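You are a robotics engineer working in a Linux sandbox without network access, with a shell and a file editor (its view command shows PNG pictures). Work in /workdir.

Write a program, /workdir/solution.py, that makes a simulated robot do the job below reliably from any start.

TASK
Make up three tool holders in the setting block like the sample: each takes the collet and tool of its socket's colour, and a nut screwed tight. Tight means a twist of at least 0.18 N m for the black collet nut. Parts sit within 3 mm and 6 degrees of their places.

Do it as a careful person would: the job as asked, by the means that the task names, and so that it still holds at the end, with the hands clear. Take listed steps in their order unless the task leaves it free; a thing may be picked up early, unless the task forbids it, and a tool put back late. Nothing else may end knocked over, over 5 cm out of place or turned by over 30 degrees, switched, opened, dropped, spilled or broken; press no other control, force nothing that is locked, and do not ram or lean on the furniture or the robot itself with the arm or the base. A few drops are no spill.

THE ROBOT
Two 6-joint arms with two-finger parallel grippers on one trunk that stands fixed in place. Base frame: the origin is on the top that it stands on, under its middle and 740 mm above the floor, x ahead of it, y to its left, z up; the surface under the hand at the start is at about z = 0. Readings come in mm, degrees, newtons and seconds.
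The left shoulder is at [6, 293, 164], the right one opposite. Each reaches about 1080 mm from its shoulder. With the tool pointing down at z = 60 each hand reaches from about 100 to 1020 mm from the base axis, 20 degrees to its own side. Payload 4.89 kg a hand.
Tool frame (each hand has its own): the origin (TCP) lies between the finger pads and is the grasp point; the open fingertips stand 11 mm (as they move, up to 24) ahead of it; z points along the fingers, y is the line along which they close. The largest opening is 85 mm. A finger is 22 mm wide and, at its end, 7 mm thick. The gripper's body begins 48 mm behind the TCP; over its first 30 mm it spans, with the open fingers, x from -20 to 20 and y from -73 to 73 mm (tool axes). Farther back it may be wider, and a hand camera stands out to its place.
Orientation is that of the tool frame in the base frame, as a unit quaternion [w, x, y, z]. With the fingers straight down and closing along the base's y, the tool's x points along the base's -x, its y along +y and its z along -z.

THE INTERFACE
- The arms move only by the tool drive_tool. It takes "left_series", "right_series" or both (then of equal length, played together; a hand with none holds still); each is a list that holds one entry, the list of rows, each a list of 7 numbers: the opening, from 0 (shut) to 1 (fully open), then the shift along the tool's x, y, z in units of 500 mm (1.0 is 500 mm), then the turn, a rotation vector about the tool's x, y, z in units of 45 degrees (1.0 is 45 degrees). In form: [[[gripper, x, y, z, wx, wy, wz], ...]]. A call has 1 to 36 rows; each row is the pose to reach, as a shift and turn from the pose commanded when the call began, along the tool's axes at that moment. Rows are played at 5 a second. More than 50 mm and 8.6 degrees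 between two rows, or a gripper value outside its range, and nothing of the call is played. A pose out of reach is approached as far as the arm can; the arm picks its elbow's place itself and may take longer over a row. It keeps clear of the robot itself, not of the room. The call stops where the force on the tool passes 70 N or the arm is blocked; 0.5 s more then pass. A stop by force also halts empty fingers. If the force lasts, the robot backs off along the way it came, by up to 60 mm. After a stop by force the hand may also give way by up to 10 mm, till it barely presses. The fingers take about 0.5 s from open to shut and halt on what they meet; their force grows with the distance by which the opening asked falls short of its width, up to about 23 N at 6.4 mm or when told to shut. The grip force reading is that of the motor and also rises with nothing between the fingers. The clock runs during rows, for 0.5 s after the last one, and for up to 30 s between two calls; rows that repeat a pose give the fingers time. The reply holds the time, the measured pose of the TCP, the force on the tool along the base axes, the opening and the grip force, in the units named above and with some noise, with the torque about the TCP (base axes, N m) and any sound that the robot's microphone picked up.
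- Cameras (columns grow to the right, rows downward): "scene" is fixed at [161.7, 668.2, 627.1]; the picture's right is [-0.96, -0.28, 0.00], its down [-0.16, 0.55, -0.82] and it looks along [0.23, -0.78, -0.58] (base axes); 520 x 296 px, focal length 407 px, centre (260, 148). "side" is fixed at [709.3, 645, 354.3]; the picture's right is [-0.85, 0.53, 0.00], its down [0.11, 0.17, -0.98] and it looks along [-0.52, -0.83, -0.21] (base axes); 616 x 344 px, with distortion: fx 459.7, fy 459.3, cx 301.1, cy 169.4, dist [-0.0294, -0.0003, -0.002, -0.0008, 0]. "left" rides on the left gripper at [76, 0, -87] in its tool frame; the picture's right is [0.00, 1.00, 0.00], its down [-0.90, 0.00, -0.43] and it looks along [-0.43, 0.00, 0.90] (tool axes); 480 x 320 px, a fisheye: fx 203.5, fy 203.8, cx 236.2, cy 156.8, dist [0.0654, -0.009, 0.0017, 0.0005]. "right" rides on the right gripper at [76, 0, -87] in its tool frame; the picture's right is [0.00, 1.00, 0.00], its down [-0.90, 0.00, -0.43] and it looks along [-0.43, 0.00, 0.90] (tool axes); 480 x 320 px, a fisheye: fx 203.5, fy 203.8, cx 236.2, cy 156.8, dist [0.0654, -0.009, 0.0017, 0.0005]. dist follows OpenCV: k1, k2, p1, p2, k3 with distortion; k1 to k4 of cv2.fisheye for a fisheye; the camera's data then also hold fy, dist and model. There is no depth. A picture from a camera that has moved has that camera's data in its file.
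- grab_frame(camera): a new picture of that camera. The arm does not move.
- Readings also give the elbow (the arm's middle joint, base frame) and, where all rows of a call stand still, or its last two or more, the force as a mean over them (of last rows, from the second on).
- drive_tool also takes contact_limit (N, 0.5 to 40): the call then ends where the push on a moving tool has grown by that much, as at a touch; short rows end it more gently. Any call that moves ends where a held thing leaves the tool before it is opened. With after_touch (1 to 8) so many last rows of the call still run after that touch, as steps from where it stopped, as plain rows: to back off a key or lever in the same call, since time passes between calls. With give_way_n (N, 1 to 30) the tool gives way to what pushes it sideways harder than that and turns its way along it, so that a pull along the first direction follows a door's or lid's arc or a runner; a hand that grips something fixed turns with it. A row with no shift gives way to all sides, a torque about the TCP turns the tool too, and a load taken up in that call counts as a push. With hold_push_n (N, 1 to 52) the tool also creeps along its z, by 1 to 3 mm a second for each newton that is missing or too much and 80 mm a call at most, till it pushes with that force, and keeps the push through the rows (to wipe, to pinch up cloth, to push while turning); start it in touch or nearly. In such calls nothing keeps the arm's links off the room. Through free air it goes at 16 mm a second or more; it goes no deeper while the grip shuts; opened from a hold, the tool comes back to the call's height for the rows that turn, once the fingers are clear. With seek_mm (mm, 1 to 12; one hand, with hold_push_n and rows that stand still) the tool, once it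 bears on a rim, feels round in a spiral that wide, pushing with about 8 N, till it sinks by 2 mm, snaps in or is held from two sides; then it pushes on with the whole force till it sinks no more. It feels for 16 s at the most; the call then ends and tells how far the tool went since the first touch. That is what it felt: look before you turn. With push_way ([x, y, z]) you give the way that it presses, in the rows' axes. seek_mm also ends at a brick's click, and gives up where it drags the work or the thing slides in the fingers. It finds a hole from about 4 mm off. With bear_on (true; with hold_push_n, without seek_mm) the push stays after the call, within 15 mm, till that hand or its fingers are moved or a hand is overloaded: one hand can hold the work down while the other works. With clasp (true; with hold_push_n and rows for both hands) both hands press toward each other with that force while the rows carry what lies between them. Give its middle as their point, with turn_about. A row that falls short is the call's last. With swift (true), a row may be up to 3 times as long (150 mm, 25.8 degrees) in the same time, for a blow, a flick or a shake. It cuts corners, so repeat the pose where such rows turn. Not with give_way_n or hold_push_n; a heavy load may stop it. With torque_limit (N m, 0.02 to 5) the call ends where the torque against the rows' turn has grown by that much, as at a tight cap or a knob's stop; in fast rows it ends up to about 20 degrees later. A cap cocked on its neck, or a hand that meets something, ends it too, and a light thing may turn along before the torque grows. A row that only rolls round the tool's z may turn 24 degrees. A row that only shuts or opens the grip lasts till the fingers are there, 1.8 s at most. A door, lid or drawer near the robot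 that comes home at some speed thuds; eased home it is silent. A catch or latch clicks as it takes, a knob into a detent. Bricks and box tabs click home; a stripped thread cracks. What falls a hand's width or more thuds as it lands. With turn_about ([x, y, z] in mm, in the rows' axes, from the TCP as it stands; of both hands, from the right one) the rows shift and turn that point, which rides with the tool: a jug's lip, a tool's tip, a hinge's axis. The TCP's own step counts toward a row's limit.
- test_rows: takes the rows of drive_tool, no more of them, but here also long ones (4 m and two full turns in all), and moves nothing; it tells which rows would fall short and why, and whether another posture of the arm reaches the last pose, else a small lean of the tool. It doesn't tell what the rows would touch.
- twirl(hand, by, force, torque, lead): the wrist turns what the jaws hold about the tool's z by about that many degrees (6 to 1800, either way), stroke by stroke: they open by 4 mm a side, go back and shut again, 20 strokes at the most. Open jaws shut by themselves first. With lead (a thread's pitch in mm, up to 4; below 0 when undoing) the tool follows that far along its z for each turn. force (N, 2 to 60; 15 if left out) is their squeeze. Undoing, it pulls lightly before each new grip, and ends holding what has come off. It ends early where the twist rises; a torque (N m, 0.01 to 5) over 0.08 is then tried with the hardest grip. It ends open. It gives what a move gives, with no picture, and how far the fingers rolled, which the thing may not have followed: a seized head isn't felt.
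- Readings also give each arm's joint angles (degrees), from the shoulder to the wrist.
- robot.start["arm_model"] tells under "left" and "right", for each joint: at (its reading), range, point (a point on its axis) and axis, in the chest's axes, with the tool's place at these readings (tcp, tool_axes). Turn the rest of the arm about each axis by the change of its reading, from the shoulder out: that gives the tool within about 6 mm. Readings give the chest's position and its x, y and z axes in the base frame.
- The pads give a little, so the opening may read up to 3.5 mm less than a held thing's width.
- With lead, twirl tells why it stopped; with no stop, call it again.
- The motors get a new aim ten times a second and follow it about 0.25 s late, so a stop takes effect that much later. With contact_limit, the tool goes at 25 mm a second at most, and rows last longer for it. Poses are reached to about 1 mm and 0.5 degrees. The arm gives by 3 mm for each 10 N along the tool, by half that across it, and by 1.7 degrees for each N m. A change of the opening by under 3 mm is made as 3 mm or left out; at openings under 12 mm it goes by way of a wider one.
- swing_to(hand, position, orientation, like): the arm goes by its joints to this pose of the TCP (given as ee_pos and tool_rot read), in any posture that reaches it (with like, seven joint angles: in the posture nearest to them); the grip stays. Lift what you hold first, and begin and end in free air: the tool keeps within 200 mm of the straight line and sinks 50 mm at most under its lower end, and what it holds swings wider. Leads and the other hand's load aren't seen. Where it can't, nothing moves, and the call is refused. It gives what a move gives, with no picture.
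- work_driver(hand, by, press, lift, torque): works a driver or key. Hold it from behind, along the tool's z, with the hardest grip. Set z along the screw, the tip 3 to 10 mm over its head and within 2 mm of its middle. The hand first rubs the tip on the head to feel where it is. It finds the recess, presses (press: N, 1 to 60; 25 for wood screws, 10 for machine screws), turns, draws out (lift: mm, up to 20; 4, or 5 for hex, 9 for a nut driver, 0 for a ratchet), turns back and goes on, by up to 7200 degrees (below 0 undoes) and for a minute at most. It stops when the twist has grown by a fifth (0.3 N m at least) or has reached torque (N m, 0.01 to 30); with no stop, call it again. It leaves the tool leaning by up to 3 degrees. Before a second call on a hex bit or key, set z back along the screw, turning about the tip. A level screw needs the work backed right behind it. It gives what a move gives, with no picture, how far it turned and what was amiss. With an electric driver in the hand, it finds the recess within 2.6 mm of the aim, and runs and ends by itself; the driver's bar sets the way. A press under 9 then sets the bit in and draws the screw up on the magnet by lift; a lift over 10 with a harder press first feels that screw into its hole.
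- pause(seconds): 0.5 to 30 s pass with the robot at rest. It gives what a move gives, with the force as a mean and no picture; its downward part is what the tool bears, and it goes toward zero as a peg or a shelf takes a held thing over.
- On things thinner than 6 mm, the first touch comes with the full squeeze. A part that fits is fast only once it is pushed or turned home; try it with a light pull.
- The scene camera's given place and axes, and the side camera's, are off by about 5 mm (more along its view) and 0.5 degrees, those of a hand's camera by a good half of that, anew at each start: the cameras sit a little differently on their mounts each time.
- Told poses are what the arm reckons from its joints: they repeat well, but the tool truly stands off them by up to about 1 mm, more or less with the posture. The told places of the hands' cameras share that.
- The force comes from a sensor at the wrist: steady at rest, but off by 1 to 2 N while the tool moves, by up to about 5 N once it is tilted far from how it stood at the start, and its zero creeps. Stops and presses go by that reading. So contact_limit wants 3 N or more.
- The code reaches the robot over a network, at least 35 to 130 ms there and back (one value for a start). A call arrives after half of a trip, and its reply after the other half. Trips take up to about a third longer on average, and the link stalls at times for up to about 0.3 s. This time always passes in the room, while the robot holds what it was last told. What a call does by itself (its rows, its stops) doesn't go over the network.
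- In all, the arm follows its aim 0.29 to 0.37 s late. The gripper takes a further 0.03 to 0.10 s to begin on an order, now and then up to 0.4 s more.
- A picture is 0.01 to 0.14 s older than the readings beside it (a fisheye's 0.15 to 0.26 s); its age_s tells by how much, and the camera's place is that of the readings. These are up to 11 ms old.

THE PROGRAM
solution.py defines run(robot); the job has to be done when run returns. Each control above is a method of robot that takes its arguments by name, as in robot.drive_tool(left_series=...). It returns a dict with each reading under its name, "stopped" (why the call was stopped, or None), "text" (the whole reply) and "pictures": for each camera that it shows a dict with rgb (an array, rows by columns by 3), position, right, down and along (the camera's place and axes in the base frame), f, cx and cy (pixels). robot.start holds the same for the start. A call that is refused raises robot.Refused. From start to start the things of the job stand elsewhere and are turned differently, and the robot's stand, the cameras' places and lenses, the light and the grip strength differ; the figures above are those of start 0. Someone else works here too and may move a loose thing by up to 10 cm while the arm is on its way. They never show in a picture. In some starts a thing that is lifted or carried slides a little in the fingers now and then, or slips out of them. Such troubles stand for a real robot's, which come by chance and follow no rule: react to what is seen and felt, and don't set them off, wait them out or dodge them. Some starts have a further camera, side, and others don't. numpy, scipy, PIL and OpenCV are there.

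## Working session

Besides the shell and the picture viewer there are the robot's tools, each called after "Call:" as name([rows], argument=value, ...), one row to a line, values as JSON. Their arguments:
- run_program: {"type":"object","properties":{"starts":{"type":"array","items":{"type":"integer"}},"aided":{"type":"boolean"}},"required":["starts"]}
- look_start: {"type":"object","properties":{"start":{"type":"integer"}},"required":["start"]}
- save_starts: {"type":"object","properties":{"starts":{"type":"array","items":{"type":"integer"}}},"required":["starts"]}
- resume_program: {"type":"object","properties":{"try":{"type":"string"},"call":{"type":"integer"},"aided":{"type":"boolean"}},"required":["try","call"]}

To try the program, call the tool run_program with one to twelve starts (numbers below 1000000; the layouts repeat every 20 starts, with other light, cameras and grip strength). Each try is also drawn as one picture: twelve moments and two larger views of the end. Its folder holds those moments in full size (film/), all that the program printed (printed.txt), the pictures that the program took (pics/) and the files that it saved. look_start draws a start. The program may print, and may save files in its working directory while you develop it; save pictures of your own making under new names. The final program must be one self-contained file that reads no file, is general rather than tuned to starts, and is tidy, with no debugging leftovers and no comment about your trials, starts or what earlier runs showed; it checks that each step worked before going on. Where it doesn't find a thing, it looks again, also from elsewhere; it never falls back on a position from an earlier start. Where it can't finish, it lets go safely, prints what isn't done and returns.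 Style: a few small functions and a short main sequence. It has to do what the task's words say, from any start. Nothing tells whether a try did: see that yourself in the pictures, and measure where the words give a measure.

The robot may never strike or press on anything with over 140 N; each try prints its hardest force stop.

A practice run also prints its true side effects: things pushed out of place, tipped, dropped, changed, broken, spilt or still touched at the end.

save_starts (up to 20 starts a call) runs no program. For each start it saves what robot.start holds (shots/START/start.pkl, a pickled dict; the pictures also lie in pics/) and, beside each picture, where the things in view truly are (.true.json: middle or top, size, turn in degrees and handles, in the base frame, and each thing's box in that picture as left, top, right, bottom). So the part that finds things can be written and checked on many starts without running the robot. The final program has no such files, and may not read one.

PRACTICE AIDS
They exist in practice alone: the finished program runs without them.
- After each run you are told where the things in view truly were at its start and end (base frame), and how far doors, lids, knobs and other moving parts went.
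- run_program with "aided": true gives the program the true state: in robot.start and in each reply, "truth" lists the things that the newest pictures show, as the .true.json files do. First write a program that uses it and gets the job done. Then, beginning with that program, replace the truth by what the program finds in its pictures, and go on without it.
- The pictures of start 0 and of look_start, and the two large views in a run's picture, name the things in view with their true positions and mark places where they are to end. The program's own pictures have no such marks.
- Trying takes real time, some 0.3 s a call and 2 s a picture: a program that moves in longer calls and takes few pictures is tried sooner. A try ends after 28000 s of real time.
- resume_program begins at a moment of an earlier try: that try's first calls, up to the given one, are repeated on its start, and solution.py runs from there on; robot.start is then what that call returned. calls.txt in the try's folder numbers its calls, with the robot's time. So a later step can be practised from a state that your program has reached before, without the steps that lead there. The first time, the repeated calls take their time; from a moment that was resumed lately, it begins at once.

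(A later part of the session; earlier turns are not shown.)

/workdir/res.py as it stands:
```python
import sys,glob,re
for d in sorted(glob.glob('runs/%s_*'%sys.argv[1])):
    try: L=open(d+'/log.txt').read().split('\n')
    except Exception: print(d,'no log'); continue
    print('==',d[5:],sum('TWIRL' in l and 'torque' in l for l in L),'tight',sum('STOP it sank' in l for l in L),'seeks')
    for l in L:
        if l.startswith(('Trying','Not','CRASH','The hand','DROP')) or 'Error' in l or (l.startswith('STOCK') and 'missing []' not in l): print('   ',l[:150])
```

Call:
run_program(starts=[360,361,362,363,364,365,366,367,368,369,373,376], aided=true)

```text
start 360: the program ran to its end; ended at 907 s after 405 calls; force stops 0; side effects: none; picture: runs/026_start360/film.png
truly, at the start (base frame, mm): tool holder middle [158.0, -120.0, 37.0], turned -144.0 degrees; red collet middle [199.0, -239.0, 17.0], turned -118.0 degrees; red-banded drill middle [254.0, -472.0, 48.0], turned -107.0 degrees; tool holder middle [212.0, 118.0, 37.0], turned 57.0 degrees; blue collet middle [408.0, -137.0, 17.0], turned 36.0 degrees; blue-banded reamer middle [240.0, -520.0, 45.0], turned -107.0 degrees; tool holder middle [424.0, 32.0, 21.0], turned 42.0 degrees; yellow collet middle [257.0, -336.0, 17.0], turned 100.0 degrees; yellow-banded tap middle [269.0, -424.0, 42.0], turned -107.0 degrees; black collet nut middle [412.0, -465.0, 12.0], turned -139.0 degrees; black collet nut middle [473.0, -315.0, 12.0], turned 98.0 degrees; black collet nut middle [429.0, -8.0, 12.0], turned -95.0 degrees; finished sample chuck middle [570.0, -180.0, 82.0], turned -90.0 degrees; lid middle [660.0, 320.0, 153.0], turned -90.0 degrees; holder rack middle [372.0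, 133.0, 20.0], turned -106.0 degrees; penetrating oil can middle [660.0, 320.0, 81.0], turned -90.0 degrees
truly, at the end (base frame, mm): tool holder middle [300.0, -252.0, 45.0], turned -91.0 degrees; red collet middle [300.0, -108.0, 76.0], turned -97.0 degrees; red-banded drill middle [300.0, -108.0, 104.0], turned -31.0 degrees; tool holder middle [300.0, -180.0, 45.0], turned 90.0 degrees; blue collet middle [301.0, -179.0, 76.0], turned 30.0 degrees; blue-banded reamer middle [301.0, -179.0, 101.0], turned -18.0 degrees; tool holder middle [300.0, -108.0, 45.0], turned 91.0 degrees; yellow collet middle [300.0, -252.0, 76.0], turned 135.0 degrees; yellow-banded tap middle [300.0, -252.0, 98.0], turned -61.0 degrees; black collet nut middle [300.0, -108.0, 85.0], turned -106.0 degrees; black collet nut middle [300.0, -252.0, 85.0], turned 72.0 degrees; black collet nut middle [300.0, -180.0, 85.0], turned -137.0 degrees; finished sample chuck middle [570.0, -180.0, 82.0], turned -90.0 degrees; holder rack middle [372.0, 133.0, 20.0], turned -106.0 degrees; tool stand middle [231.0, -465.0, 11.0], turned -107.0 degrees
0 retries All three tool holders are made up and tight.  drift 1.6 real 1729

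start 361: the program ran to its end; ended at 772 s after 340 calls; force stops 0; side effects: none; picture: runs/026_start361/film.png
truly, at the start (base frame, mm): tool holder middle [342.0, 381.0, 37.0], turned 148.0 degrees; red collet middle [56.0, -284.0, 17.0], turned 79.0 degrees; red-banded drill middle [272.0, -228.0, 48.0], turned -106.0 degrees; tool holder middle [268.0, 194.0, 37.0], turned -83.0 degrees; blue collet middle [129.0, -84.0, 17.0], turned 179.0 degrees; blue-banded reamer middle [259.0, -276.0, 45.0], turned -106.0 degrees; tool holder middle [346.0, 80.0, 37.0], turned 46.0 degrees; yellow collet middle [440.0, -126.0, 17.0], turned 142.0 degrees; yellow-banded tap middle [286.0, -180.0, 42.0], turned -106.0 degrees; black collet nut middle [337.0, 279.0, 12.0], turned -82.0 degrees; black collet nut middle [151.0, 296.0, 12.0], turned 132.0 degrees; black collet nut middle [312.0, -16.0, 12.0], turned 21.0 degrees; lid middle [560.0, 570.0, 153.0], turned -90.0 degrees; penetrating oil can middle [560.0, 570.0, 81.0], turned -90.0 degrees; finished sample chuck middle [470.0, 70.0, 82.0], turned -90.0 degrees; holder rack middle [230.0, 340.0, 20.0], turned -90.0 degrees
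truly, at the end (base frame, mm): tool holder middle [200.0, 142.0, 45.0], turned 90.0 degrees; red collet middle [200.0, 142.0, 76.0], turned 89.0 degrees; red-banded drill middle [200.0, 142.0, 104.0], turned -61.0 degrees; tool holder middle [200.0, 70.0, 45.0], turned -91.0 degrees; blue collet middle [200.0, 70.0, 76.0], turned -171.0 degrees; blue-banded reamer middle [200.0, 70.0, 101.0], turned -49.0 degrees; tool holder middle [200.0, -2.0, 45.0], turned 91.0 degrees; yellow collet middle [200.0, -1.0, 76.0], turned 175.0 degrees; yellow-banded tap middle [200.0, -1.0, 98.0], turned -75.0 degrees; black collet nut middle [200.0, 142.0, 85.0], turned -109.0 degrees; black collet nut middle [200.0, 70.0, 85.0], turned 98.0 degrees; black collet nut middle [200.0, -2.0, 85.0], turned 8.0 degrees; holder rack middle [230.0, 340.0, 20.0], turned -90.0 degrees; finished sample chuck middle [470.0, 70.0, 82.0], turned -90.0 degrees; tool stand middle [248.0, -221.0, 11.0], turned -106.0 degrees
0 retries All three tool holders are made up and tight.  drift 2.5 real 1447

start 362: the program ran to its end; ended at 870 s after 408 calls; force stops 0; side effects: none; picture: runs/026_start362/film.png
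truly, at the start (base frame, mm): tool holder middle [154.0, 144.0, 37.0], turned 75.0 degrees; red collet middle [524.0, -354.0, 17.0], turned 36.0 degrees; red-banded drill middle [371.0, -412.0, 48.0], turned -93.0 degrees; tool holder middle [320.0, 9.0, 37.0], turned 58.0 degrees; blue collet middle [458.0, -76.0, 17.0], turned 136.0 degrees; blue-banded reamer middle [368.0, -462.0, 45.0], turned -93.0 degrees; tool holder middle [244.0, -50.0, 37.0], turned -46.0 degrees; yellow collet middle [368.0, -256.0, 17.0], turned -159.0 degrees; yellow-banded tap middle [374.0, -362.0, 42.0], turned -93.0 degrees; black collet nut middle [437.0, -226.0, 12.0], turned -162.0 degrees; black collet nut middle [408.0, 142.0, 12.0], turned -163.0 degrees; black collet nut middle [131.0, -306.0, 12.0], turned 94.0 degrees; lid middle [660.0, 370.0, 153.0], turned -90.0 degrees; tool stand middle [346.0, -410.0, 11.0], turned -93.0 degrees; penetrating oil can middle [660.0, 370.0, 81.0], turned -90.0 degrees; holder rack middle [330.0, 140.0, 20.0], turned -90.0 degrees
truly, at the end (base frame, mm): tool holder middle [300.0, -58.0, 45.0], turned 88.0 degrees; red collet middle [300.0, -59.0, 76.0], turned 71.0 degrees; red-banded drill middle [300.0, -59.0, 104.0], turned -40.0 degrees; tool holder middle [300.0, -130.0, 45.0], turned 90.0 degrees; blue collet middle [300.0, -131.0, 76.0], turned 135.0 degrees; blue-banded reamer middle [300.0, -131.0, 101.0], turned -35.0 degrees; tool holder middle [300.0, -202.0, 45.0], turned -91.0 degrees; yellow collet middle [300.0, -203.0, 76.0], turned -157.0 degrees; yellow-banded tap middle [299.0, -203.0, 98.0], turned -68.0 degrees; black collet nut middle [300.0, -202.0, 85.0], turned -176.0 degrees; black collet nut middle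 [300.0, -58.0, 85.0], turned 151.0 degrees; black collet nut middle [300.0, -130.0, 85.0], turned 65.0 degrees; holder rack middle [330.0, 140.0, 20.0], turned -90.0 degrees; finished sample chuck middle [570.0, -130.0, 82.0], turned -90.0 degrees; tool stand middle [346.0, -410.0, 11.0], turned -94.0 degrees
1 retries All three tool holders are made up and tight.  drift 3.5 real 1684

start 363: the program ran to its end; ended at 842 s after 388 calls; force stops 0; side effects: none; picture: runs/026_start363/film.png
truly, at the start (base frame, mm): tool holder middle [442.0, 190.0, 37.0], turned 129.0 degrees; red collet middle [254.0, -222.0, 17.0], turned -53.0 degrees; red-banded drill middle [303.0, -425.0, 48.0], turned -76.0 degrees; tool holder middle [526.0, 9.0, 37.0], turned 145.0 degrees; blue collet middle [398.0, -229.0, 17.0], turned 178.0 degrees; blue-banded reamer middle [315.0, -474.0, 45.0], turned -76.0 degrees; tool holder middle [410.0, -146.0, 37.0], turned -122.0 degrees; yellow collet middle [392.0, -306.0, 17.0], turned -48.0 degrees; yellow-banded tap middle [290.0, -377.0, 42.0], turned -76.0 degrees; black collet nut middle [446.0, -31.0, 12.0], turned 167.0 degrees; black collet nut middle [486.0, -229.0, 12.0], turned 180.0 degrees; black collet nut middle [501.0, 84.0, 12.0], turned -76.0 degrees; finished sample chuck middle [570.0, -130.0, 82.0], turned -90.0 degrees; lid middle [660.0, 370.0, 153.0], turned -90.0 degrees; penetrating oil can middle [660.0, 370.0, 81.0], turned -90.0 degrees; holder rack middle [330.0, 140.0, 20.0], turned -90.0 degrees
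truly, at the end (base frame, mm): tool holder middle [300.0, -58.0, 45.0], turned 91.0 degrees; red collet middle [300.0, -58.0, 76.0], turned -30.0 degrees; red-banded drill middle [300.0, -57.0, 104.0], turned -1.0 degrees; tool holder middle [300.0, -130.0, 45.0], turned 90.0 degrees; blue collet middle [299.0, -130.0, 76.0], turned -150.0 degrees; blue-banded reamer middle [299.0, -131.0, 101.0], turned 2.0 degrees; tool holder middle [300.0, -202.0, 45.0], turned -89.0 degrees; yellow collet middle [300.0, -201.0, 76.0], turned -29.0 degrees; yellow-banded tap middle [300.0, -201.0, 98.0], turned -42.0 degrees; black collet nut middle [300.0, -130.0, 85.0], turned 140.0 degrees; black collet nut middle [300.0, -202.0, 85.0], turned 143.0 degrees; black collet nut middle [300.0, -58.0, 85.0], turned -97.0 degrees; holder rack middle [330.0, 140.0, 20.0], turned -90.0 degrees; finished sample chuck middle [570.0, -130.0, 82.0], turned -90.0 degrees; tool stand middle [278.0, -431.0, 11.0], turned -76.0 degrees
1 retries All three tool holders are made up and tight.  drift 3.5 real 1603

start 364: the program ran to its end; ended at 2117 s after 1330 calls; force stops 0; side effects: none; picture: runs/026_start364/film.png
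truly, at the start (base frame, mm): tool holder middle [326.0, 207.0, 37.0], turned -60.0 degrees; red collet middle [361.0, -426.0, 17.0], turned -28.0 degrees; red-banded drill middle [303.0, -416.0, 48.0], turned -89.0 degrees; tool holder middle [76.0, -118.0, 37.0], turned 146.0 degrees; blue collet middle [181.0, -198.0, 17.0], turned 150.0 degrees; blue-banded reamer middle [304.0, -466.0, 45.0], turned -89.0 degrees; tool holder middle [354.0, 55.0, 37.0], turned -169.0 degrees; yellow collet middle [225.0, -529.0, 17.0], turned 22.0 degrees; yellow-banded tap middle [303.0, -366.0, 42.0], turned -89.0 degrees; black collet nut middle [398.0, -170.0, 12.0], turned 34.0 degrees; black collet nut middle [381.0, -287.0, 12.0], turned -161.0 degrees; black collet nut middle [311.0, -210.0, 12.0], turned 110.0 degrees; lid middle [610.0, 320.0, 153.0], turned -90.0 degrees; penetrating oil can middle [610.0, 320.0, 81.0], turned -90.0 degrees; finished sample chuck middle [520.0, -180.0, 82.0], turned -90.0 degrees; tool stand middle [278.0, -416.0, 11.0], turned -89.0 degrees
truly, at the end (base frame, mm): tool holder middle [250.0, -108.0, 45.0], turned -89.0 degrees; red collet middle [250.0, -109.0, 77.0], turned 32.0 degrees; red-banded drill middle [307.0, -209.0, 44.0], turned -37.0 degrees; tool holder middle [250.0, -252.0, 45.0], turned 91.0 degrees; blue collet middle [250.0, -181.0, 76.0], turned 150.0 degrees; blue-banded reamer middle [250.0, -181.0, 101.0], turned -14.0 degrees; tool holder middle [250.0, -180.0, 45.0], turned -89.0 degrees; yellow collet middle [250.0, -252.0, 76.0], turned 112.0 degrees; yellow-banded tap middle [250.0, -253.0, 98.0], turned -62.0 degrees; black collet nut middle [250.0, -180.0, 85.0], turned 22.0 degrees; black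 collet nut middle [381.0, -287.0, 12.0], turned -161.0 degrees; black collet nut middle [250.0, -252.0, 85.0], turned 76.0 degrees; tool stand middle [278.0, -416.0, 11.0], turned -89.0 degrees; finished sample chuck middle [520.0, -180.0, 82.0], turned -90.0 degrees; holder rack middle [280.0, 90.0, 20.0], turned -90.0 degrees
15 retries Not done, as the drill could not be fitted. Still to fit or tighten: red drill, nut  drift 3.5 real 3171

start 365: the program ran to its end; ended at 804 s after 375 calls; force stops 0; side effects: none; picture: runs/026_start365/film.png
truly, at the start (base frame, mm): tool holder middle [496.0, 16.0, 37.0], turned -14.0 degrees; red collet middle [384.0, -80.0, 17.0], turned -35.0 degrees; red-banded drill middle [401.0, -422.0, 48.0], turned -101.0 degrees; tool holder middle [219.0, 214.0, 37.0], turned 155.0 degrees; blue collet middle [343.0, -206.0, 17.0], turned -147.0 degrees; blue-banded reamer middle [391.0, -471.0, 45.0], turned -101.0 degrees; tool holder middle [241.0, -142.0, 37.0], turned 19.0 degrees; yellow collet middle [549.0, -347.0, 17.0], turned -163.0 degrees; yellow-banded tap middle [410.0, -373.0, 42.0], turned -101.0 degrees; black collet nut middle [553.0, 103.0, 12.0], turned -6.0 degrees; black collet nut middle [132.0, -265.0, 12.0], turned 69.0 degrees; black collet nut middle [451.0, -107.0, 12.0], turned -159.0 degrees; lid middle [660.0, 370.0, 153.0], turned -90.0 degrees; penetrating oil can middle [660.0, 370.0, 81.0], turned -90.0 degrees; holder rack middle [330.0, 140.0, 20.0], turned -90.0 degrees; finished sample chuck middle [570.0, -130.0, 82.0], turned -90.0 degrees
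truly, at the end (base frame, mm): tool holder middle [300.0, -130.0, 45.0], turned -89.0 degrees; red collet middle [300.0, -58.0, 76.0], turned -11.0 degrees; red-banded drill middle [300.0, -59.0, 104.0], turned -40.0 degrees; tool holder middle [300.0, -58.0, 45.0], turned 92.0 degrees; blue collet middle [300.0, -131.0, 76.0], turned -119.0 degrees; blue-banded reamer middle [299.0, -131.0, 101.0], turned -36.0 degrees; tool holder middle [300.0, -202.0, 45.0], turned 91.0 degrees; yellow collet middle [300.0, -203.0, 76.0], turned -134.0 degrees; yellow-banded tap middle [300.0, -203.0, 98.0], turned -69.0 degrees; black collet nut middle [300.0, -58.0, 85.0], turned -26.0 degrees; black collet nut middle [300.0, -130.0, 85.0], turned 48.0 degrees; black collet nut middle [300.0, -202.0, 85.0], turned -173.0 degrees; holder rack middle [330.0, 140.0, 20.0], turned -90.0 degrees; finished sample chuck middle [570.0, -130.0, 82.0], turned -90.0 degrees; tool stand middle [376.0, -418.0, 11.0], turned -101.0 degrees
1 retries All three tool holders are made up and tight.  drift 2.3 real 1602

start 366: the program ran to its end; ended at 788 s after 342 calls; force stops 0; side effects: none; picture: runs/026_start366/film.png
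truly, at the start (base frame, mm): tool holder middle [378.0, 74.0, 37.0], turned 26.0 degrees; red collet middle [170.0, -299.0, 17.0], turned 68.0 degrees; red-banded drill middle [365.0, -280.0, 48.0], turned -90.0 degrees; tool holder middle [229.0, 276.0, 37.0], turned 128.0 degrees; blue collet middle [436.0, -70.0, 17.0], turned 104.0 degrees; blue-banded reamer middle [365.0, -330.0, 45.0], turned -90.0 degrees; tool holder middle [497.0, 77.0, 37.0], turned 59.0 degrees; yellow collet middle [232.0, -254.0, 17.0], turned 123.0 degrees; yellow-banded tap middle [365.0, -230.0, 42.0], turned -90.0 degrees; black collet nut middle [165.0, -96.0, 12.0], turned -32.0 degrees; black collet nut middle [436.0, -297.0, 12.0], turned -89.0 degrees; black collet nut middle [461.0, -191.0, 12.0], turned -92.0 degrees; finished sample chuck middle [570.0, -30.0, 82.0], turned -90.0 degrees; lid middle [660.0, 470.0, 153.0], turned -90.0 degrees; holder rack middle [330.0, 240.0, 20.0], turned -90.0 degrees; penetrating oil can middle [660.0, 470.0, 81.0], turned -90.0 degrees
truly, at the end (base frame, mm): tool holder middle [300.0, -102.0, 45.0], turned 91.0 degrees; red collet middle [301.0, 42.0, 76.0], turned 121.0 degrees; red-banded drill middle [301.0, 42.0, 104.0], turned -44.0 degrees; tool holder middle [300.0, 42.0, 45.0], turned 91.0 degrees; blue collet middle [301.0, -29.0, 76.0], turned 122.0 degrees; blue-banded reamer middle [301.0, -29.0, 101.0], turned -39.0 degrees; tool holder middle [300.0, -30.0, 45.0], turned 92.0 degrees; yellow collet middle [300.0, -102.0, 76.0], turned 151.0 degrees; yellow-banded tap middle [300.0, -101.0, 98.0], turned -59.0 degrees; black collet nut middle [300.0, -102.0, 85.0], turned -74.0 degrees; black collet nut middle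 [300.0, 42.0, 85.0], turned -72.0 degrees; black collet nut middle [300.0, -30.0, 85.0], turned -98.0 degrees; holder rack middle [330.0, 240.0, 20.0], turned -90.0 degrees; finished sample chuck middle [570.0, -30.0, 82.0], turned -90.0 degrees; tool stand middle [340.0, -280.0, 11.0], turned -90.0 degrees
0 retries All three tool holders are made up and tight.  drift 3.9 real 1582

start 367: the program ran to its end; ended at 820 s after 386 calls; force stops 0; side effects: none; picture: runs/026_start367/film.png
truly, at the start (base frame, mm): tool holder middle [414.0, 91.0, 37.0], turned -62.0 degrees; red collet middle [420.0, -211.0, 17.0], turned -49.0 degrees; red-banded drill middle [327.0, -369.0, 48.0], turned -71.0 degrees; tool holder middle [247.0, -24.0, 37.0], turned -74.0 degrees; blue collet middle [411.0, -375.0, 17.0], turned -13.0 degrees; blue-banded reamer middle [343.0, -416.0, 45.0], turned -71.0 degrees; tool holder middle [235.0, 243.0, 37.0], turned -22.0 degrees; yellow collet middle [443.0, -418.0, 17.0], turned -74.0 degrees; yellow-banded tap middle [311.0, -321.0, 42.0], turned -71.0 degrees; black collet nut middle [226.0, -179.0, 12.0], turned 149.0 degrees; black collet nut middle [393.0, -86.0, 12.0], turned 72.0 degrees; black collet nut middle [535.0, -466.0, 12.0], turned -120.0 degrees; lid middle [660.0, 370.0, 153.0], turned -90.0 degrees; finished sample chuck middle [570.0, -130.0, 82.0], turned -90.0 degrees; penetrating oil can middle [660.0, 370.0, 81.0], turned -90.0 degrees; tool stand middle [303.0, -377.0, 11.0], turned -71.0 degrees
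truly, at the end (base frame, mm): tool holder middle [300.0, -130.0, 45.0], turned -89.0 degrees; red collet middle [300.0, -59.0, 76.0], turned -15.0 degrees; red-banded drill middle [300.0, -59.0, 104.0], turned -14.0 degrees; tool holder middle [300.0, -202.0, 45.0], turned -88.0 degrees; blue collet middle [300.0, -131.0, 76.0], turned 29.0 degrees; blue-banded reamer middle [300.0, -131.0, 101.0], turned -8.0 degrees; tool holder middle [300.0, -58.0, 45.0], turned 92.0 degrees; yellow collet middle [299.0, -202.0, 76.0], turned -28.0 degrees; yellow-banded tap middle [299.0, -202.0, 98.0], turned -38.0 degrees; black collet nut middle [300.0, -202.0, 85.0], turned 105.0 degrees; black collet nut middle [300.0, -130.0, 85.0], turned 49.0 degrees; black collet nut middle [300.0, -58.0, 85.0], turned -84.0 degrees; holder rack middle [330.0, 140.0, 20.0], turned -90.0 degrees; finished sample chuck middle [570.0, -130.0, 82.0], turned -90.0 degrees; tool stand middle [303.0, -377.0, 11.0], turned -71.0 degrees
1 retries All three tool holders are made up and tight.  drift 2.3 real 1602

start 368: the program ran to its end; ended at 819 s after 419 calls; force stops 0; side effects: none; picture: runs/026_start368/film.png
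truly, at the start (base frame, mm): tool holder middle [163.0, 54.0, 37.0], turned -162.0 degrees; red collet middle [426.0, -323.0, 17.0], turned 175.0 degrees; red-banded drill middle [433.0, -446.0, 48.0], turned -74.0 degrees; tool holder middle [548.0, -52.0, 37.0], turned -118.0 degrees; blue collet middle [227.0, -186.0, 17.0], turned -129.0 degrees; blue-banded reamer middle [447.0, -494.0, 45.0], turned -74.0 degrees; tool holder middle [376.0, -261.0, 21.0], turned -121.0 degrees; yellow collet middle [423.0, -149.0, 17.0], turned -101.0 degrees; yellow-banded tap middle [419.0, -398.0, 42.0], turned -74.0 degrees; black collet nut middle [485.0, 15.0, 12.0], turned -75.0 degrees; black collet nut middle [293.0, -436.0, 12.0], turned 172.0 degrees; black collet nut middle [240.0, -579.0, 12.0], turned -98.0 degrees; lid middle [660.0, 320.0, 153.0], turned -90.0 degrees; tool stand middle [409.0, -453.0, 11.0], turned -74.0 degrees; penetrating oil can middle [660.0, 320.0, 81.0], turned -90.0 degrees; finished sample chuck middle [570.0, -180.0, 82.0], turned -90.0 degrees
truly, at the end (base frame, mm): tool holder middle [300.0, -180.0, 45.0], turned 91.0 degrees; red collet middle [300.0, -108.0, 76.0], turned -137.0 degrees; red-banded drill middle [299.0, -109.0, 104.0], turned -17.0 degrees; tool holder middle [300.0, -252.0, 45.0], turned -90.0 degrees; blue collet middle [299.0, -180.0, 76.0], turned -150.0 degrees; blue-banded reamer middle [299.0, -180.0, 101.0], turned -13.0 degrees; tool holder middle [300.0, -108.0, 45.0], turned 89.0 degrees; yellow collet middle [299.0, -253.0, 76.0], turned -114.0 degrees; yellow-banded tap middle [299.0, -253.0, 98.0], turned -44.0 degrees; black collet nut middle [300.0, -180.0, 85.0], turned -110.0 degrees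; black collet nut middle [300.0, -252.0, 85.0], turned -170.0 degrees; black collet nut middle [300.0, -108.0, 85.0], turned -23.0 degrees; holder rack middle [330.0, 90.0, 20.0], turned -90.0 degrees; finished sample chuck middle [570.0, -180.0, 82.0], turned -90.0 degrees; tool stand middle [408.0, -453.0, 11.0], turned -74.0 degrees
1 retries All three tool holders are made up and tight.  drift 2.4 real 1575

start 369: the program ran to its end; ended at 979 s after 540 calls; force stops 0; side effects: none; picture: runs/026_start369/film.png
truly, at the start (base frame, mm): tool holder middle [448.0, -23.0, 37.0], turned -50.0 degrees; red collet middle [440.0, -139.0, 17.0], turned 87.0 degrees; red-banded drill middle [377.0, -288.0, 48.0], turned -99.0 degrees; tool holder middle [376.0, 48.0, 37.0], turned 122.0 degrees; blue collet middle [446.0, -92.0, 17.0], turned 81.0 degrees; blue-banded reamer middle [369.0, -337.0, 45.0], turned -99.0 degrees; tool holder middle [202.0, 6.0, 37.0], turned -51.0 degrees; yellow collet middle [107.0, -290.0, 17.0], turned -141.0 degrees; yellow-banded tap middle [385.0, -239.0, 42.0], turned -99.0 degrees; black collet nut middle [558.0, 106.0, 12.0], turned -131.0 degrees; black collet nut middle [156.0, 84.0, 12.0], turned -24.0 degrees; black collet nut middle [374.0, -132.0, 12.0], turned 137.0 degrees; finished sample chuck middle [570.0, -30.0, 82.0], turned -90.0 degrees; lid middle [660.0, 470.0, 153.0], turned -90.0 degrees; tool stand middle [352.0, -284.0, 11.0], turned -99.0 degrees; holder rack middle [330.0, 240.0, 20.0], turned -90.0 degrees
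truly, at the end (base frame, mm): tool holder middle [300.0, 42.0, 45.0], turned 91.0 degrees; red collet middle [300.0, 41.0, 76.0], turned 133.0 degrees; red-banded drill middle [300.0, 41.0, 104.0], turned -54.0 degrees; tool holder middle [300.0, -30.0, 45.0], turned -89.0 degrees; blue collet middle [300.0, -31.0, 76.0], turned 98.0 degrees; blue-banded reamer middle [300.0, -31.0, 101.0], turned -44.0 degrees; tool holder middle [300.0, -102.0, 45.0], turned -89.0 degrees; yellow collet middle [301.0, -102.0, 76.0], turned -158.0 degrees; yellow-banded tap middle [301.0, -102.0, 98.0], turned -65.0 degrees; black collet nut middle [300.0, 42.0, 85.0], turned -140.0 degrees; black collet nut middle [300.0, -30.0, 85.0], turned -79.0 degrees; black collet nut middle [300.0, -102.0, 85.0], turned 129.0 degrees; holder rack middle [330.0, 240.0, 20.0], turned -90.0 degrees; finished sample chuck middle [570.0, -30.0, 82.0], turned -90.0 degrees; tool stand middle [352.0, -284.0, 11.0], turned -99.0 degrees
2 retries All three tool holders are made up and tight.  drift 1.8 real 1748

start 373: the program ran to its end; ended at 985 s after 530 calls; force stops 0; side effects: none; picture: runs/026_start373/film.png
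truly, at the start (base frame, mm): tool holder middle [240.0, 62.0, 37.0], turned 115.0 degrees; red collet middle [443.0, -351.0, 17.0], turned 169.0 degrees; red-banded drill middle [313.0, -435.0, 48.0], turned -105.0 degrees; tool holder middle [452.0, 0.0, 37.0], turned 119.0 degrees; blue collet middle [319.0, -11.0, 25.0], turned -173.0 degrees; blue-banded reamer middle [300.0, -483.0, 45.0], turned -105.0 degrees; tool holder middle [188.0, -130.0, 37.0], turned 8.0 degrees; yellow collet middle [432.0, -124.0, 17.0], turned 27.0 degrees; yellow-banded tap middle [326.0, -386.0, 42.0], turned -105.0 degrees; black collet nut middle [162.0, 120.0, 12.0], turned -147.0 degrees; black collet nut middle [355.0, -287.0, 12.0], turned 34.0 degrees; black collet nut middle [223.0, -40.0, 12.0], turned -30.0 degrees; lid middle [660.0, 370.0, 153.0], turned -90.0 degrees; finished sample chuck middle [570.0, -130.0, 82.0], turned -90.0 degrees; penetrating oil can middle [660.0, 370.0, 81.0], turned -90.0 degrees; holder rack middle [330.0, 140.0, 20.0], turned -90.0 degrees
truly, at the end (base frame, mm): tool holder middle [300.0, -130.0, 45.0], turned 92.0 degrees; red collet middle [299.0, -58.0, 76.0], turned -144.0 degrees; red-banded drill middle [299.0, -58.0, 104.0], turned -30.0 degrees; tool holder middle [300.0, -59.0, 45.0], turned -89.0 degrees; blue collet middle [299.0, -131.0, 76.0], turned -85.0 degrees; blue-banded reamer middle [299.0, -130.0, 101.0], turned -28.0 degrees; tool holder middle [300.0, -202.0, 45.0], turned 91.0 degrees; yellow collet middle [299.0, -203.0, 76.0], turned 31.0 degrees; yellow-banded tap middle [299.0, -203.0, 98.0], turned -58.0 degrees; black collet nut middle [300.0, -59.0, 85.0], turned 157.0 degrees; black collet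 nut middle [300.0, -202.0, 85.0], turned 32.0 degrees; black collet nut middle [300.0, -130.0, 85.0], turned -66.0 degrees; holder rack middle [330.0, 140.0, 20.0], turned -90.0 degrees; finished sample chuck middle [570.0, -130.0, 82.0], turned -90.0 degrees; tool stand middle [289.0, -428.0, 11.0], turned -105.0 degrees
4 retries All three tool holders are made up and tight.  drift 2.1 real 1743

start 376: the program ran to its end; ended at 840 s after 608 calls; force stops 0; side effects: none; picture: runs/026_start376/film.png
truly, at the start (base frame, mm): tool holder middle [345.0, 226.0, 37.0], turned -89.0 degrees; red collet middle [241.0, -434.0, 17.0], turned -174.0 degrees; red-banded drill middle [268.0, -305.0, 48.0], turned -57.0 degrees; tool holder middle [149.0, -22.0, 37.0], turned -88.0 degrees; blue collet middle [21.0, -313.0, 17.0], turned -65.0 degrees; blue-banded reamer middle [295.0, -347.0, 45.0], turned -57.0 degrees; tool holder middle [396.0, 71.0, 37.0], turned -170.0 degrees; yellow collet middle [407.0, -76.0, 10.0], turned -130.0 degrees; yellow-banded tap middle [241.0, -263.0, 42.0], turned -57.0 degrees; black collet nut middle [48.0, 279.0, 12.0], turned 148.0 degrees; black collet nut middle [297.0, -162.0, 12.0], turned 87.0 degrees; black collet nut middle [289.0, -52.0, 12.0], turned -97.0 degrees; lid middle [560.0, 420.0, 153.0], turned -90.0 degrees; penetrating oil can middle [560.0, 420.0, 81.0], turned -90.0 degrees; finished sample chuck middle [470.0, -80.0, 82.0], turned -90.0 degrees
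truly, at the end (base frame, mm): tool holder middle [200.0, -8.0, 45.0], turned -89.0 degrees; red collet middle [241.0, -434.0, 17.0], turned -174.0 degrees; red-banded drill middle [268.0, -305.0, 48.0], turned -57.0 degrees; tool holder middle [200.0, -152.0, 45.0], turned -90.0 degrees; blue collet middle [35.0, -306.0, 10.0], turned -56.0 degrees; blue-banded reamer middle [295.0, -347.0, 45.0], turned -57.0 degrees; tool holder middle [200.0, -80.0, 45.0], turned -88.0 degrees; yellow collet middle [200.0, -152.0, 77.0], turned 135.0 degrees; yellow-banded tap middle [241.0, -263.0, 42.0], turned -57.0 degrees; black collet nut middle [48.0, 279.0, 12.0], turned 148.0 degrees; black collet nut middle [297.0, -162.0, 12.0], turned 87.0 degrees; black collet nut middle [289.0, -52.0, 12.0], turned -97.0 degrees; tool stand middle [247.0, -318.0, 11.0], turned -57.0 degrees
15 retries Not done, as the collet could not be fitted. Still to fit or tighten: yellow tap, nut, blue collet, blue reame  drift 1.8 real 1496
```

```bash
cd /workdir; python res.py 026 | cut -c1-110 | uniq -c | head -70; grep -n "" runs/026_start364/log.txt | grep -A32 "PICK drill" | cut -c1-190 | head -50
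```

```text
      1 == 026_start360 3 tight 3 seeks
      1 == 026_start361 3 tight 2 seeks
      1 == 026_start362 3 tight 1 seeks
      1     STOCK #11 12 views, real 409 gone [] missing [('holder', None)]
      1     Trying again: the fingers missed the collet
      1 == 026_start363 3 tight 1 seeks
      1     Trying again: the nut is not where it was
      1 == 026_start364 2 tight 2 seeks
      1     Trying again: the held thing left the tool
      1     STOCK #47 3 views, real 5 gone [] missing [('drill', 'red')]
      1     STOCK #54 10 views, real 15 gone [] missing [('drill', 'red')]
      1     STOCK #61 17 views, real 18 gone [] missing [('drill', 'red')]
      1     Trying again: no drill is to be seen
      1     STOCK #64 3 views, real 4 gone [] missing [('drill', 'red')]
      1     STOCK #71 10 views, real 13 gone [] missing [('drill', 'red')]
      1     STOCK #78 17 views, real 17 gone [] missing [('drill', 'red')]
      1     Trying again: no drill is to be seen
      1     STOCK #81 3 views, real 3 gone [] missing [('drill', 'red')]
      1     STOCK #88 10 views, real 9 gone [] missing [('drill', 'red')]
      1     STOCK #95 17 views, real 14 gone [] missing [('drill', 'red')]
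      1     Trying again: no drill is to be seen
      1     STOCK #98 3 views, real 4 gone [] missing [('drill', 'red')]
      1     STOCK #105 10 views, real 13 gone [] missing [('drill', 'red')]
      1     STOCK #112 17 views, real 18 gone [] missing [('drill', 'red')]
      1     Trying again: no drill is to be seen
      1     STOCK #115 3 views, real 4 gone [] missing [('drill', 'red')]
      1     STOCK #122 10 views, real 11 gone [] missing [('drill', 'red')]
      1     STOCK #129 17 views, real 16 gone [] missing [('drill', 'red')]
      1     Trying again: no drill is to be seen
      1     STOCK #132 3 views, real 4 gone [] missing [('drill', 'red')]
      1     STOCK #139 10 views, real 15 gone [] missing [('drill', 'red')]
      1     STOCK #146 17 views, real 18 gone [] missing [('drill', 'red')]
      1     Trying again: no drill is to be seen
      1     STOCK #149 3 views, real 4 gone [] missing [('drill', 'red')]
      1     STOCK #156 10 views, real 13 gone [] missing [('drill', 'red')]
      1     STOCK #163 17 views, real 18 gone [] missing [('drill', 'red')]
      1     Trying again: no drill is to be seen
      1     STOCK #166 3 views, real 4 gone [] missing [('drill', 'red')]
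      1     STOCK #173 10 views, real 11 gone [] missing [('drill', 'red')]
      1     STOCK #180 17 views, real 14 gone [] missing [('drill', 'red')]
      1     Trying again: no drill is to be seen
      1     STOCK #183 3 views, real 4 gone [] missing [('drill', 'red')]
      1     STOCK #190 10 views, real 13 gone [] missing [('drill', 'red')]
      1     STOCK #197 17 views, real 17 gone [] missing [('drill', 'red')]
      1     Trying again: no drill is to be seen
      1     STOCK #200 3 views, real 4 gone [] missing [('drill', 'red')]
      1     STOCK #207 10 views, real 10 gone [] missing [('drill', 'red')]
      1     STOCK #214 17 views, real 14 gone [] missing [('drill', 'red')]
      1     Trying again: no drill is to be seen
      1     STOCK #217 3 views, real 2 gone [] missing [('drill', 'red')]
      1     STOCK #224 10 views, real 11 gone [] missing [('drill', 'red')]
      1     STOCK #231 17 views, real 15 gone [] missing [('drill', 'red')]
      1     Trying again: no drill is to be seen
      1     STOCK #234 3 views, real 4 gone [] missing [('drill', 'red')]
      1     STOCK #241 10 views, real 13 gone [] missing [('drill', 'red')]
      1     STOCK #248 17 views, real 18 gone [] missing [('drill', 'red')]
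      1     Trying again: no drill is to be seen
      1     STOCK #251 3 views, real 4 gone [] missing [('drill', 'red')]
      1     STOCK #258 10 views, real 11 gone [] missing [('drill', 'red')]
      1     STOCK #265 17 views, real 15 gone [] missing [('drill', 'red')]
      1     Trying again: no drill is to be seen
      1     STOCK #268 3 views, real 4 gone [] missing [('drill', 'red')]
      1     STOCK #275 10 views, real 11 gone [] missing [('drill', 'red')]
      1     STOCK #282 17 views, real 16 gone [] missing [('drill', 'red')]
      1     Trying again: no drill is to be seen
      1     Not done, as the drill could not be fitted. Still to fit or tighten: red drill, nut
      1 == 026_start365 3 tight 1 seeks
      1     Trying again: the nut is not where it was
      1 == 026_start366 3 tight 4 seeks
      1 == 026_start367 3 tight 1 seeks
74:PICK drill/red [303.9 -416.7 2.3] lean 0 hd 0 [303.9 -416.7 64.7 300.0 0.0] fits open 29.97 t 618.8 real 3
75:   refit #43 drill/red [303.3 -416.4 4.0] lean 0 hd 0 m 0.57  [err [0.3 -0.4 -0.5] true tilt 0 yaw -89.0] real 0
76:   refit #44 drill/red [303.7 -416.1 4.0] lean 0 hd 0 m 0.44  [err [0.7 -0.1 -0.5] true tilt 0 yaw -89.0] real 0
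77:   STOP the held thing left the tool; the comman at [274.2 -141.5 203.7 6.8 0.2] aim [250.3 -108.3 212.9 15.0 0.2] F [-0.4 -0.1 -0.2] w 0.0 t 631.2 call 304
78:Trying again: the held thing left the tool
79:   inspect #47 False drill/red [250.0 -108.6 36.2] lean 0 hd -90 m -0.51  [err [-57.0 100.4 35.7] true tilt 0 yaw -37.0]
80:STOCK #47 3 views, real 5 gone [] missing [('drill', 'red')]
81:STOCK #54 10 views, real 15 gone [] missing [('drill', 'red')]
82:STOCK #61 17 views, real 18 gone [] missing [('drill', 'red')]
83:Trying again: no drill is to be seen
84:   inspect #64 False drill/red [250.0 -108.6 48.8] lean 0 hd -90 m -0.32  [err [-57.0 100.4 48.3] true tilt 0 yaw -37.0]
85:STOCK #64 3 views, real 4 gone [] missing [('drill', 'red')]
86:STOCK #71 10 views, real 13 gone [] missing [('drill', 'red')]
87:STOCK #78 17 views, real 17 gone [] missing [('drill', 'red')]
88:Trying again: no drill is to be seen
89:   inspect #81 False drill/red [250.0 -108.6 51.3] lean 0 hd -90 m -0.33  [err [-57.0 100.4 50.8] true tilt 0 yaw -37.0]
90:STOCK #81 3 views, real 3 gone [] missing [('drill', 'red')]
91:STOCK #88 10 views, real 9 gone [] missing [('drill', 'red')]
92:STOCK #95 17 views, real 14 gone [] missing [('drill', 'red')]
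93:Trying again: no drill is to be seen
94:   inspect #98 False drill/red [250.0 -108.6 50.9] lean 0 hd -90 m -0.32  [err [-57.0 100.4 50.4] true tilt 0 yaw -37.0]
95:STOCK #98 3 views, real 4 gone [] missing [('drill', 'red')]
96:STOCK #105 10 views, real 13 gone [] missing [('drill', 'red')]
97:STOCK #112 17 views, real 18 gone [] missing [('drill', 'red')]
98:Trying again: no drill is to be seen
99:   inspect #115 False drill/red [250.0 -108.6 51.8] lean 0 hd -90 m -0.32  [err [-57.0 100.4 51.3] true tilt 0 yaw -37.0]
100:STOCK #115 3 views, real 4 gone [] missing [('drill', 'red')]
101:STOCK #122 10 views, real 11 gone [] missing [('drill', 'red')]
102:STOCK #129 17 views, real 16 gone [] missing [('drill', 'red')]
103:Trying again: no drill is to be seen
104:   inspect #132 False drill/red [250.0 -108.6 48.4] lean 0 hd -90 m -0.31  [err [-57.0 100.4 47.9] true tilt 0 yaw -37.0]
105:STOCK #132 3 views, real 4 gone [] missing [('drill', 'red')]
106:STOCK #139 10 views, real 15 gone [] missing [('drill', 'red')]
```

```bash
cd /workdir; grep -A30 "PICK collet/blue" runs/026_start376/log.txt | cut -c1-190 | head -24
```

```text
PICK collet/blue [22.4 -312.8 0.0] lean 0 hd 0 [12.1 -302.5 42.6 135.0 45.0] fits open 40.0 t 304.5 real 6
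   refit #40 collet/blue [21.9 -312.8 0.0] lean 0 hd 0 m 0.57  [err [0.9 0.2 -0.5] true tilt 0 yaw -65.0] real 0
   refit #41 collet/blue [21.9 -313.4 0.0] lean 0 hd 0 m 0.54  [err [0.9 -0.4 -0.5] true tilt 0 yaw -65.0] real 0
   STOP short at [6.8 -298.3 49.1 -225.2 44.8] aim [11.6 -303.1 42.6 -225.0 45.0] F [-0.3 0.0 0.7] w 39.9 t 312.5 call 239
Trying again: the fingers met something on the way to the collet
STOCK #44 3 views, real 1 gone [] missing []
     new collet/blue [22.0 -313.7 -1.2] lean 0 hd 0 0.5
   refit #47 collet/blue [22.0 -313.0 0.0] lean 0 hd 0 m 0.59  [err [1.0 -0.0 -0.5] true tilt 0 yaw -65.0] real 1
PICK collet/blue [22.0 -313.0 0.0] lean 0 hd 0 [11.7 -302.8 42.6 135.0 45.0] fits open 40.0 t 348.5 real 9
   refit #48 collet/blue [21.7 -313.3 0.0] lean 0 hd 0 m 0.57  [err [0.7 -0.3 -0.5] true tilt 0 yaw -65.0] real 0
   refit #49 collet/blue [21.9 -313.8 0.0] lean 0 hd 0 m 0.55  [err [0.9 -0.8 -0.5] true tilt 0 yaw -65.0] real 0
   STOP short at [6.0 -298.6 49.4 -225.0 44.9] aim [11.6 -303.5 42.6 -225.0 45.0] F [-0.8 -0.6 0.7] w 39.5 t 356.5 call 276
Trying again: the fingers met something on the way to the collet
STOCK #52 3 views, real 1 gone [] missing []
     new collet/blue [22.4 -313.5 -1.3] lean 0 hd 0 0.47
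   refit #55 collet/blue [21.9 -312.5 0.0] lean 0 hd 0 m 0.58  [err [0.9 0.5 -0.5] true tilt 0 yaw -65.0] real 0
PICK collet/blue [21.9 -312.5 0.0] lean 0 hd 0 [14.6 -299.9 42.6 120.0 45.0] fits open 39.95 t 390.5 real 6
   refit #56 collet/blue [21.7 -312.6 0.0] lean 0 hd 0 m 0.6  [err [0.7 0.4 -0.5] true tilt 0 yaw -65.0] real 0
   refit #57 collet/blue [21.9 -313.5 0.0] lean 0 hd 0 m 0.54  [err [0.9 -0.5 -0.5] true tilt 0 yaw -65.0] real 0
   STOP the held thing left the tool; the comman at [14.0 -300.3 73.3 -240.0 44.7] aim [14.6 -300.9 102.6 -240.0 45.0] F [-0.9 -0.5 0.4] w 0.0 t 399.9 call 314
Trying again: the held thing left the tool
   STOP short at [13.9 -300.3 82.3 -240.0 44.7] aim [14.0 -300.3 133.3 -240.0 44.7] F [-1.2 -0.7 0.2] w 12.2 t 403.5 call 317
Trying again: the arm fell short
STOCK #60 3 views, real 1 gone [] missing []
```

```bash
cd /workdir; grep -A60 "Trying again: the arm fell short" runs/026_start376/log.txt | cut -c1-170 | head -16; python res.py 026 | cut -c1-110 | uniq -c | sed -n '/start367/,/start376/p'; cat show.py; python show.py "[('026_start364',[45,46,47])],scale=1.0,cols=3"
```

```text
Trying again: the arm fell short
STOCK #60 3 views, real 1 gone [] missing []
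     new collet/blue [22.3 -316.2 7.9] lean 83 hd 34 0.38
   refit #63 collet/blue [22.8 -316.5 8.1] lean 83 hd 35 m 0.42  [err [1.1 -1.0 0.1] true tilt 83 yaw -56.0] real 0
Trying again: there is no clear grasp of the collet
STOCK #66 3 views, real 1 gone [] missing []
     new collet/blue [22.1 -315.7 7.8] lean 83 hd 33 0.39
   refit #69 collet/blue [23.0 -317.1 8.1] lean 83 hd 37 m 0.4  [err [1.2 -1.3 0.1] true tilt 83 yaw -56.0] real 0
Trying again: there is no clear grasp of the collet
STOCK #72 3 views, real 1 gone [] missing []
     new collet/blue [21.6 -315.5 7.6] lean 83 hd 32 0.38
   refit #75 collet/blue [23.2 -317.0 8.1] lean 83 hd 37 m 0.4  [err [1.3 -1.1 0.1] true tilt 83 yaw -56.0] real 0
Trying again: there is no clear grasp of the collet
STOCK #78 3 views, real 1 gone [] missing []
     new collet/blue [22.9 -316.3 7.6] lean 83 hd 37 0.38
   refit #81 collet/blue [23.4 -317.6 8.1] lean 83 hd 38 m 0.4  [err [1.4 -1.6 0.1] true tilt 83 yaw -56.0] real 0
      1 == 026_start367 3 tight 1 seeks
      1     Trying again: the held thing left the tool
      1 == 026_start368 3 tight 3 seeks
      1     Trying again: the fingers missed the collet
      1 == 026_start369 3 tight 1 seeks
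      2     Trying again: the held thing left the tool
      1     STOCK #47 3 views, real 7 gone [] missing [('collet', 'red')]
      1 == 026_start373 3 tight 2 seeks
      3     Trying again: the held thing left the tool
      1     Trying again: the reamer is not where it was
      1 == 026_start376 0 tight 2 seeks
exec(open('dev.py').read())
def show(items,scale=1.2,cols=3,half=None,out='v/a.png',kinds=None,mask=True,at=None,ahead=0):
    ims=[]
    for run,idx in items:
      S=load(run)
      for i in idx:
        p=S[i]; v=view(p,p['mount']); T=[Thing(*t) for t in S[min(i+ahead,len(S)-1)]['room'] if t[0] in (kinds or PINCHES)]
        T=[t for t in T if (t.middle-v.position)@v.axes[:,2]>0.3*np.linalg.norm(t.middle-v.position)]
        if p['held']: T.append(Thing(*p['held']).carried(*p['pose']))
        print(run,i,p['tag'],pose5(p).round(1).tolist(),'w',p['width'],[(t['name'][-6:],t['centre'],t['yaw'],t['tilt']) for t in p['truth'] or [] if np.linalg.norm(t['centre']-p['pose'][0])<160 and t['tilt']])
        im=overlay(v,T,scale,(np.array(at,float) if at else p['pose'][0]+p['pose'][1][:,2]*80) if half else None,mask,half); cv2.putText(im,run[-3:]+'#'+str(i),(5,20),0,.6,(0,255,255),2); ims.append(im)
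    sheet(ims,out,cols,1)
if __name__=='__main__': eval('show(%s)'%sys.argv[1])
026_start364 45 look_from [310.4, -169.6, 162.8, -217.6, 0.0] w 85.1 []
026_start364 46 look_from [235.6, -165.8, 162.5, 32.3, -0.1] w 85.1 []
026_start364 47 look_from [263.8, -96.6, 162.2, -77.3, -0.1] w 85.1 []
```

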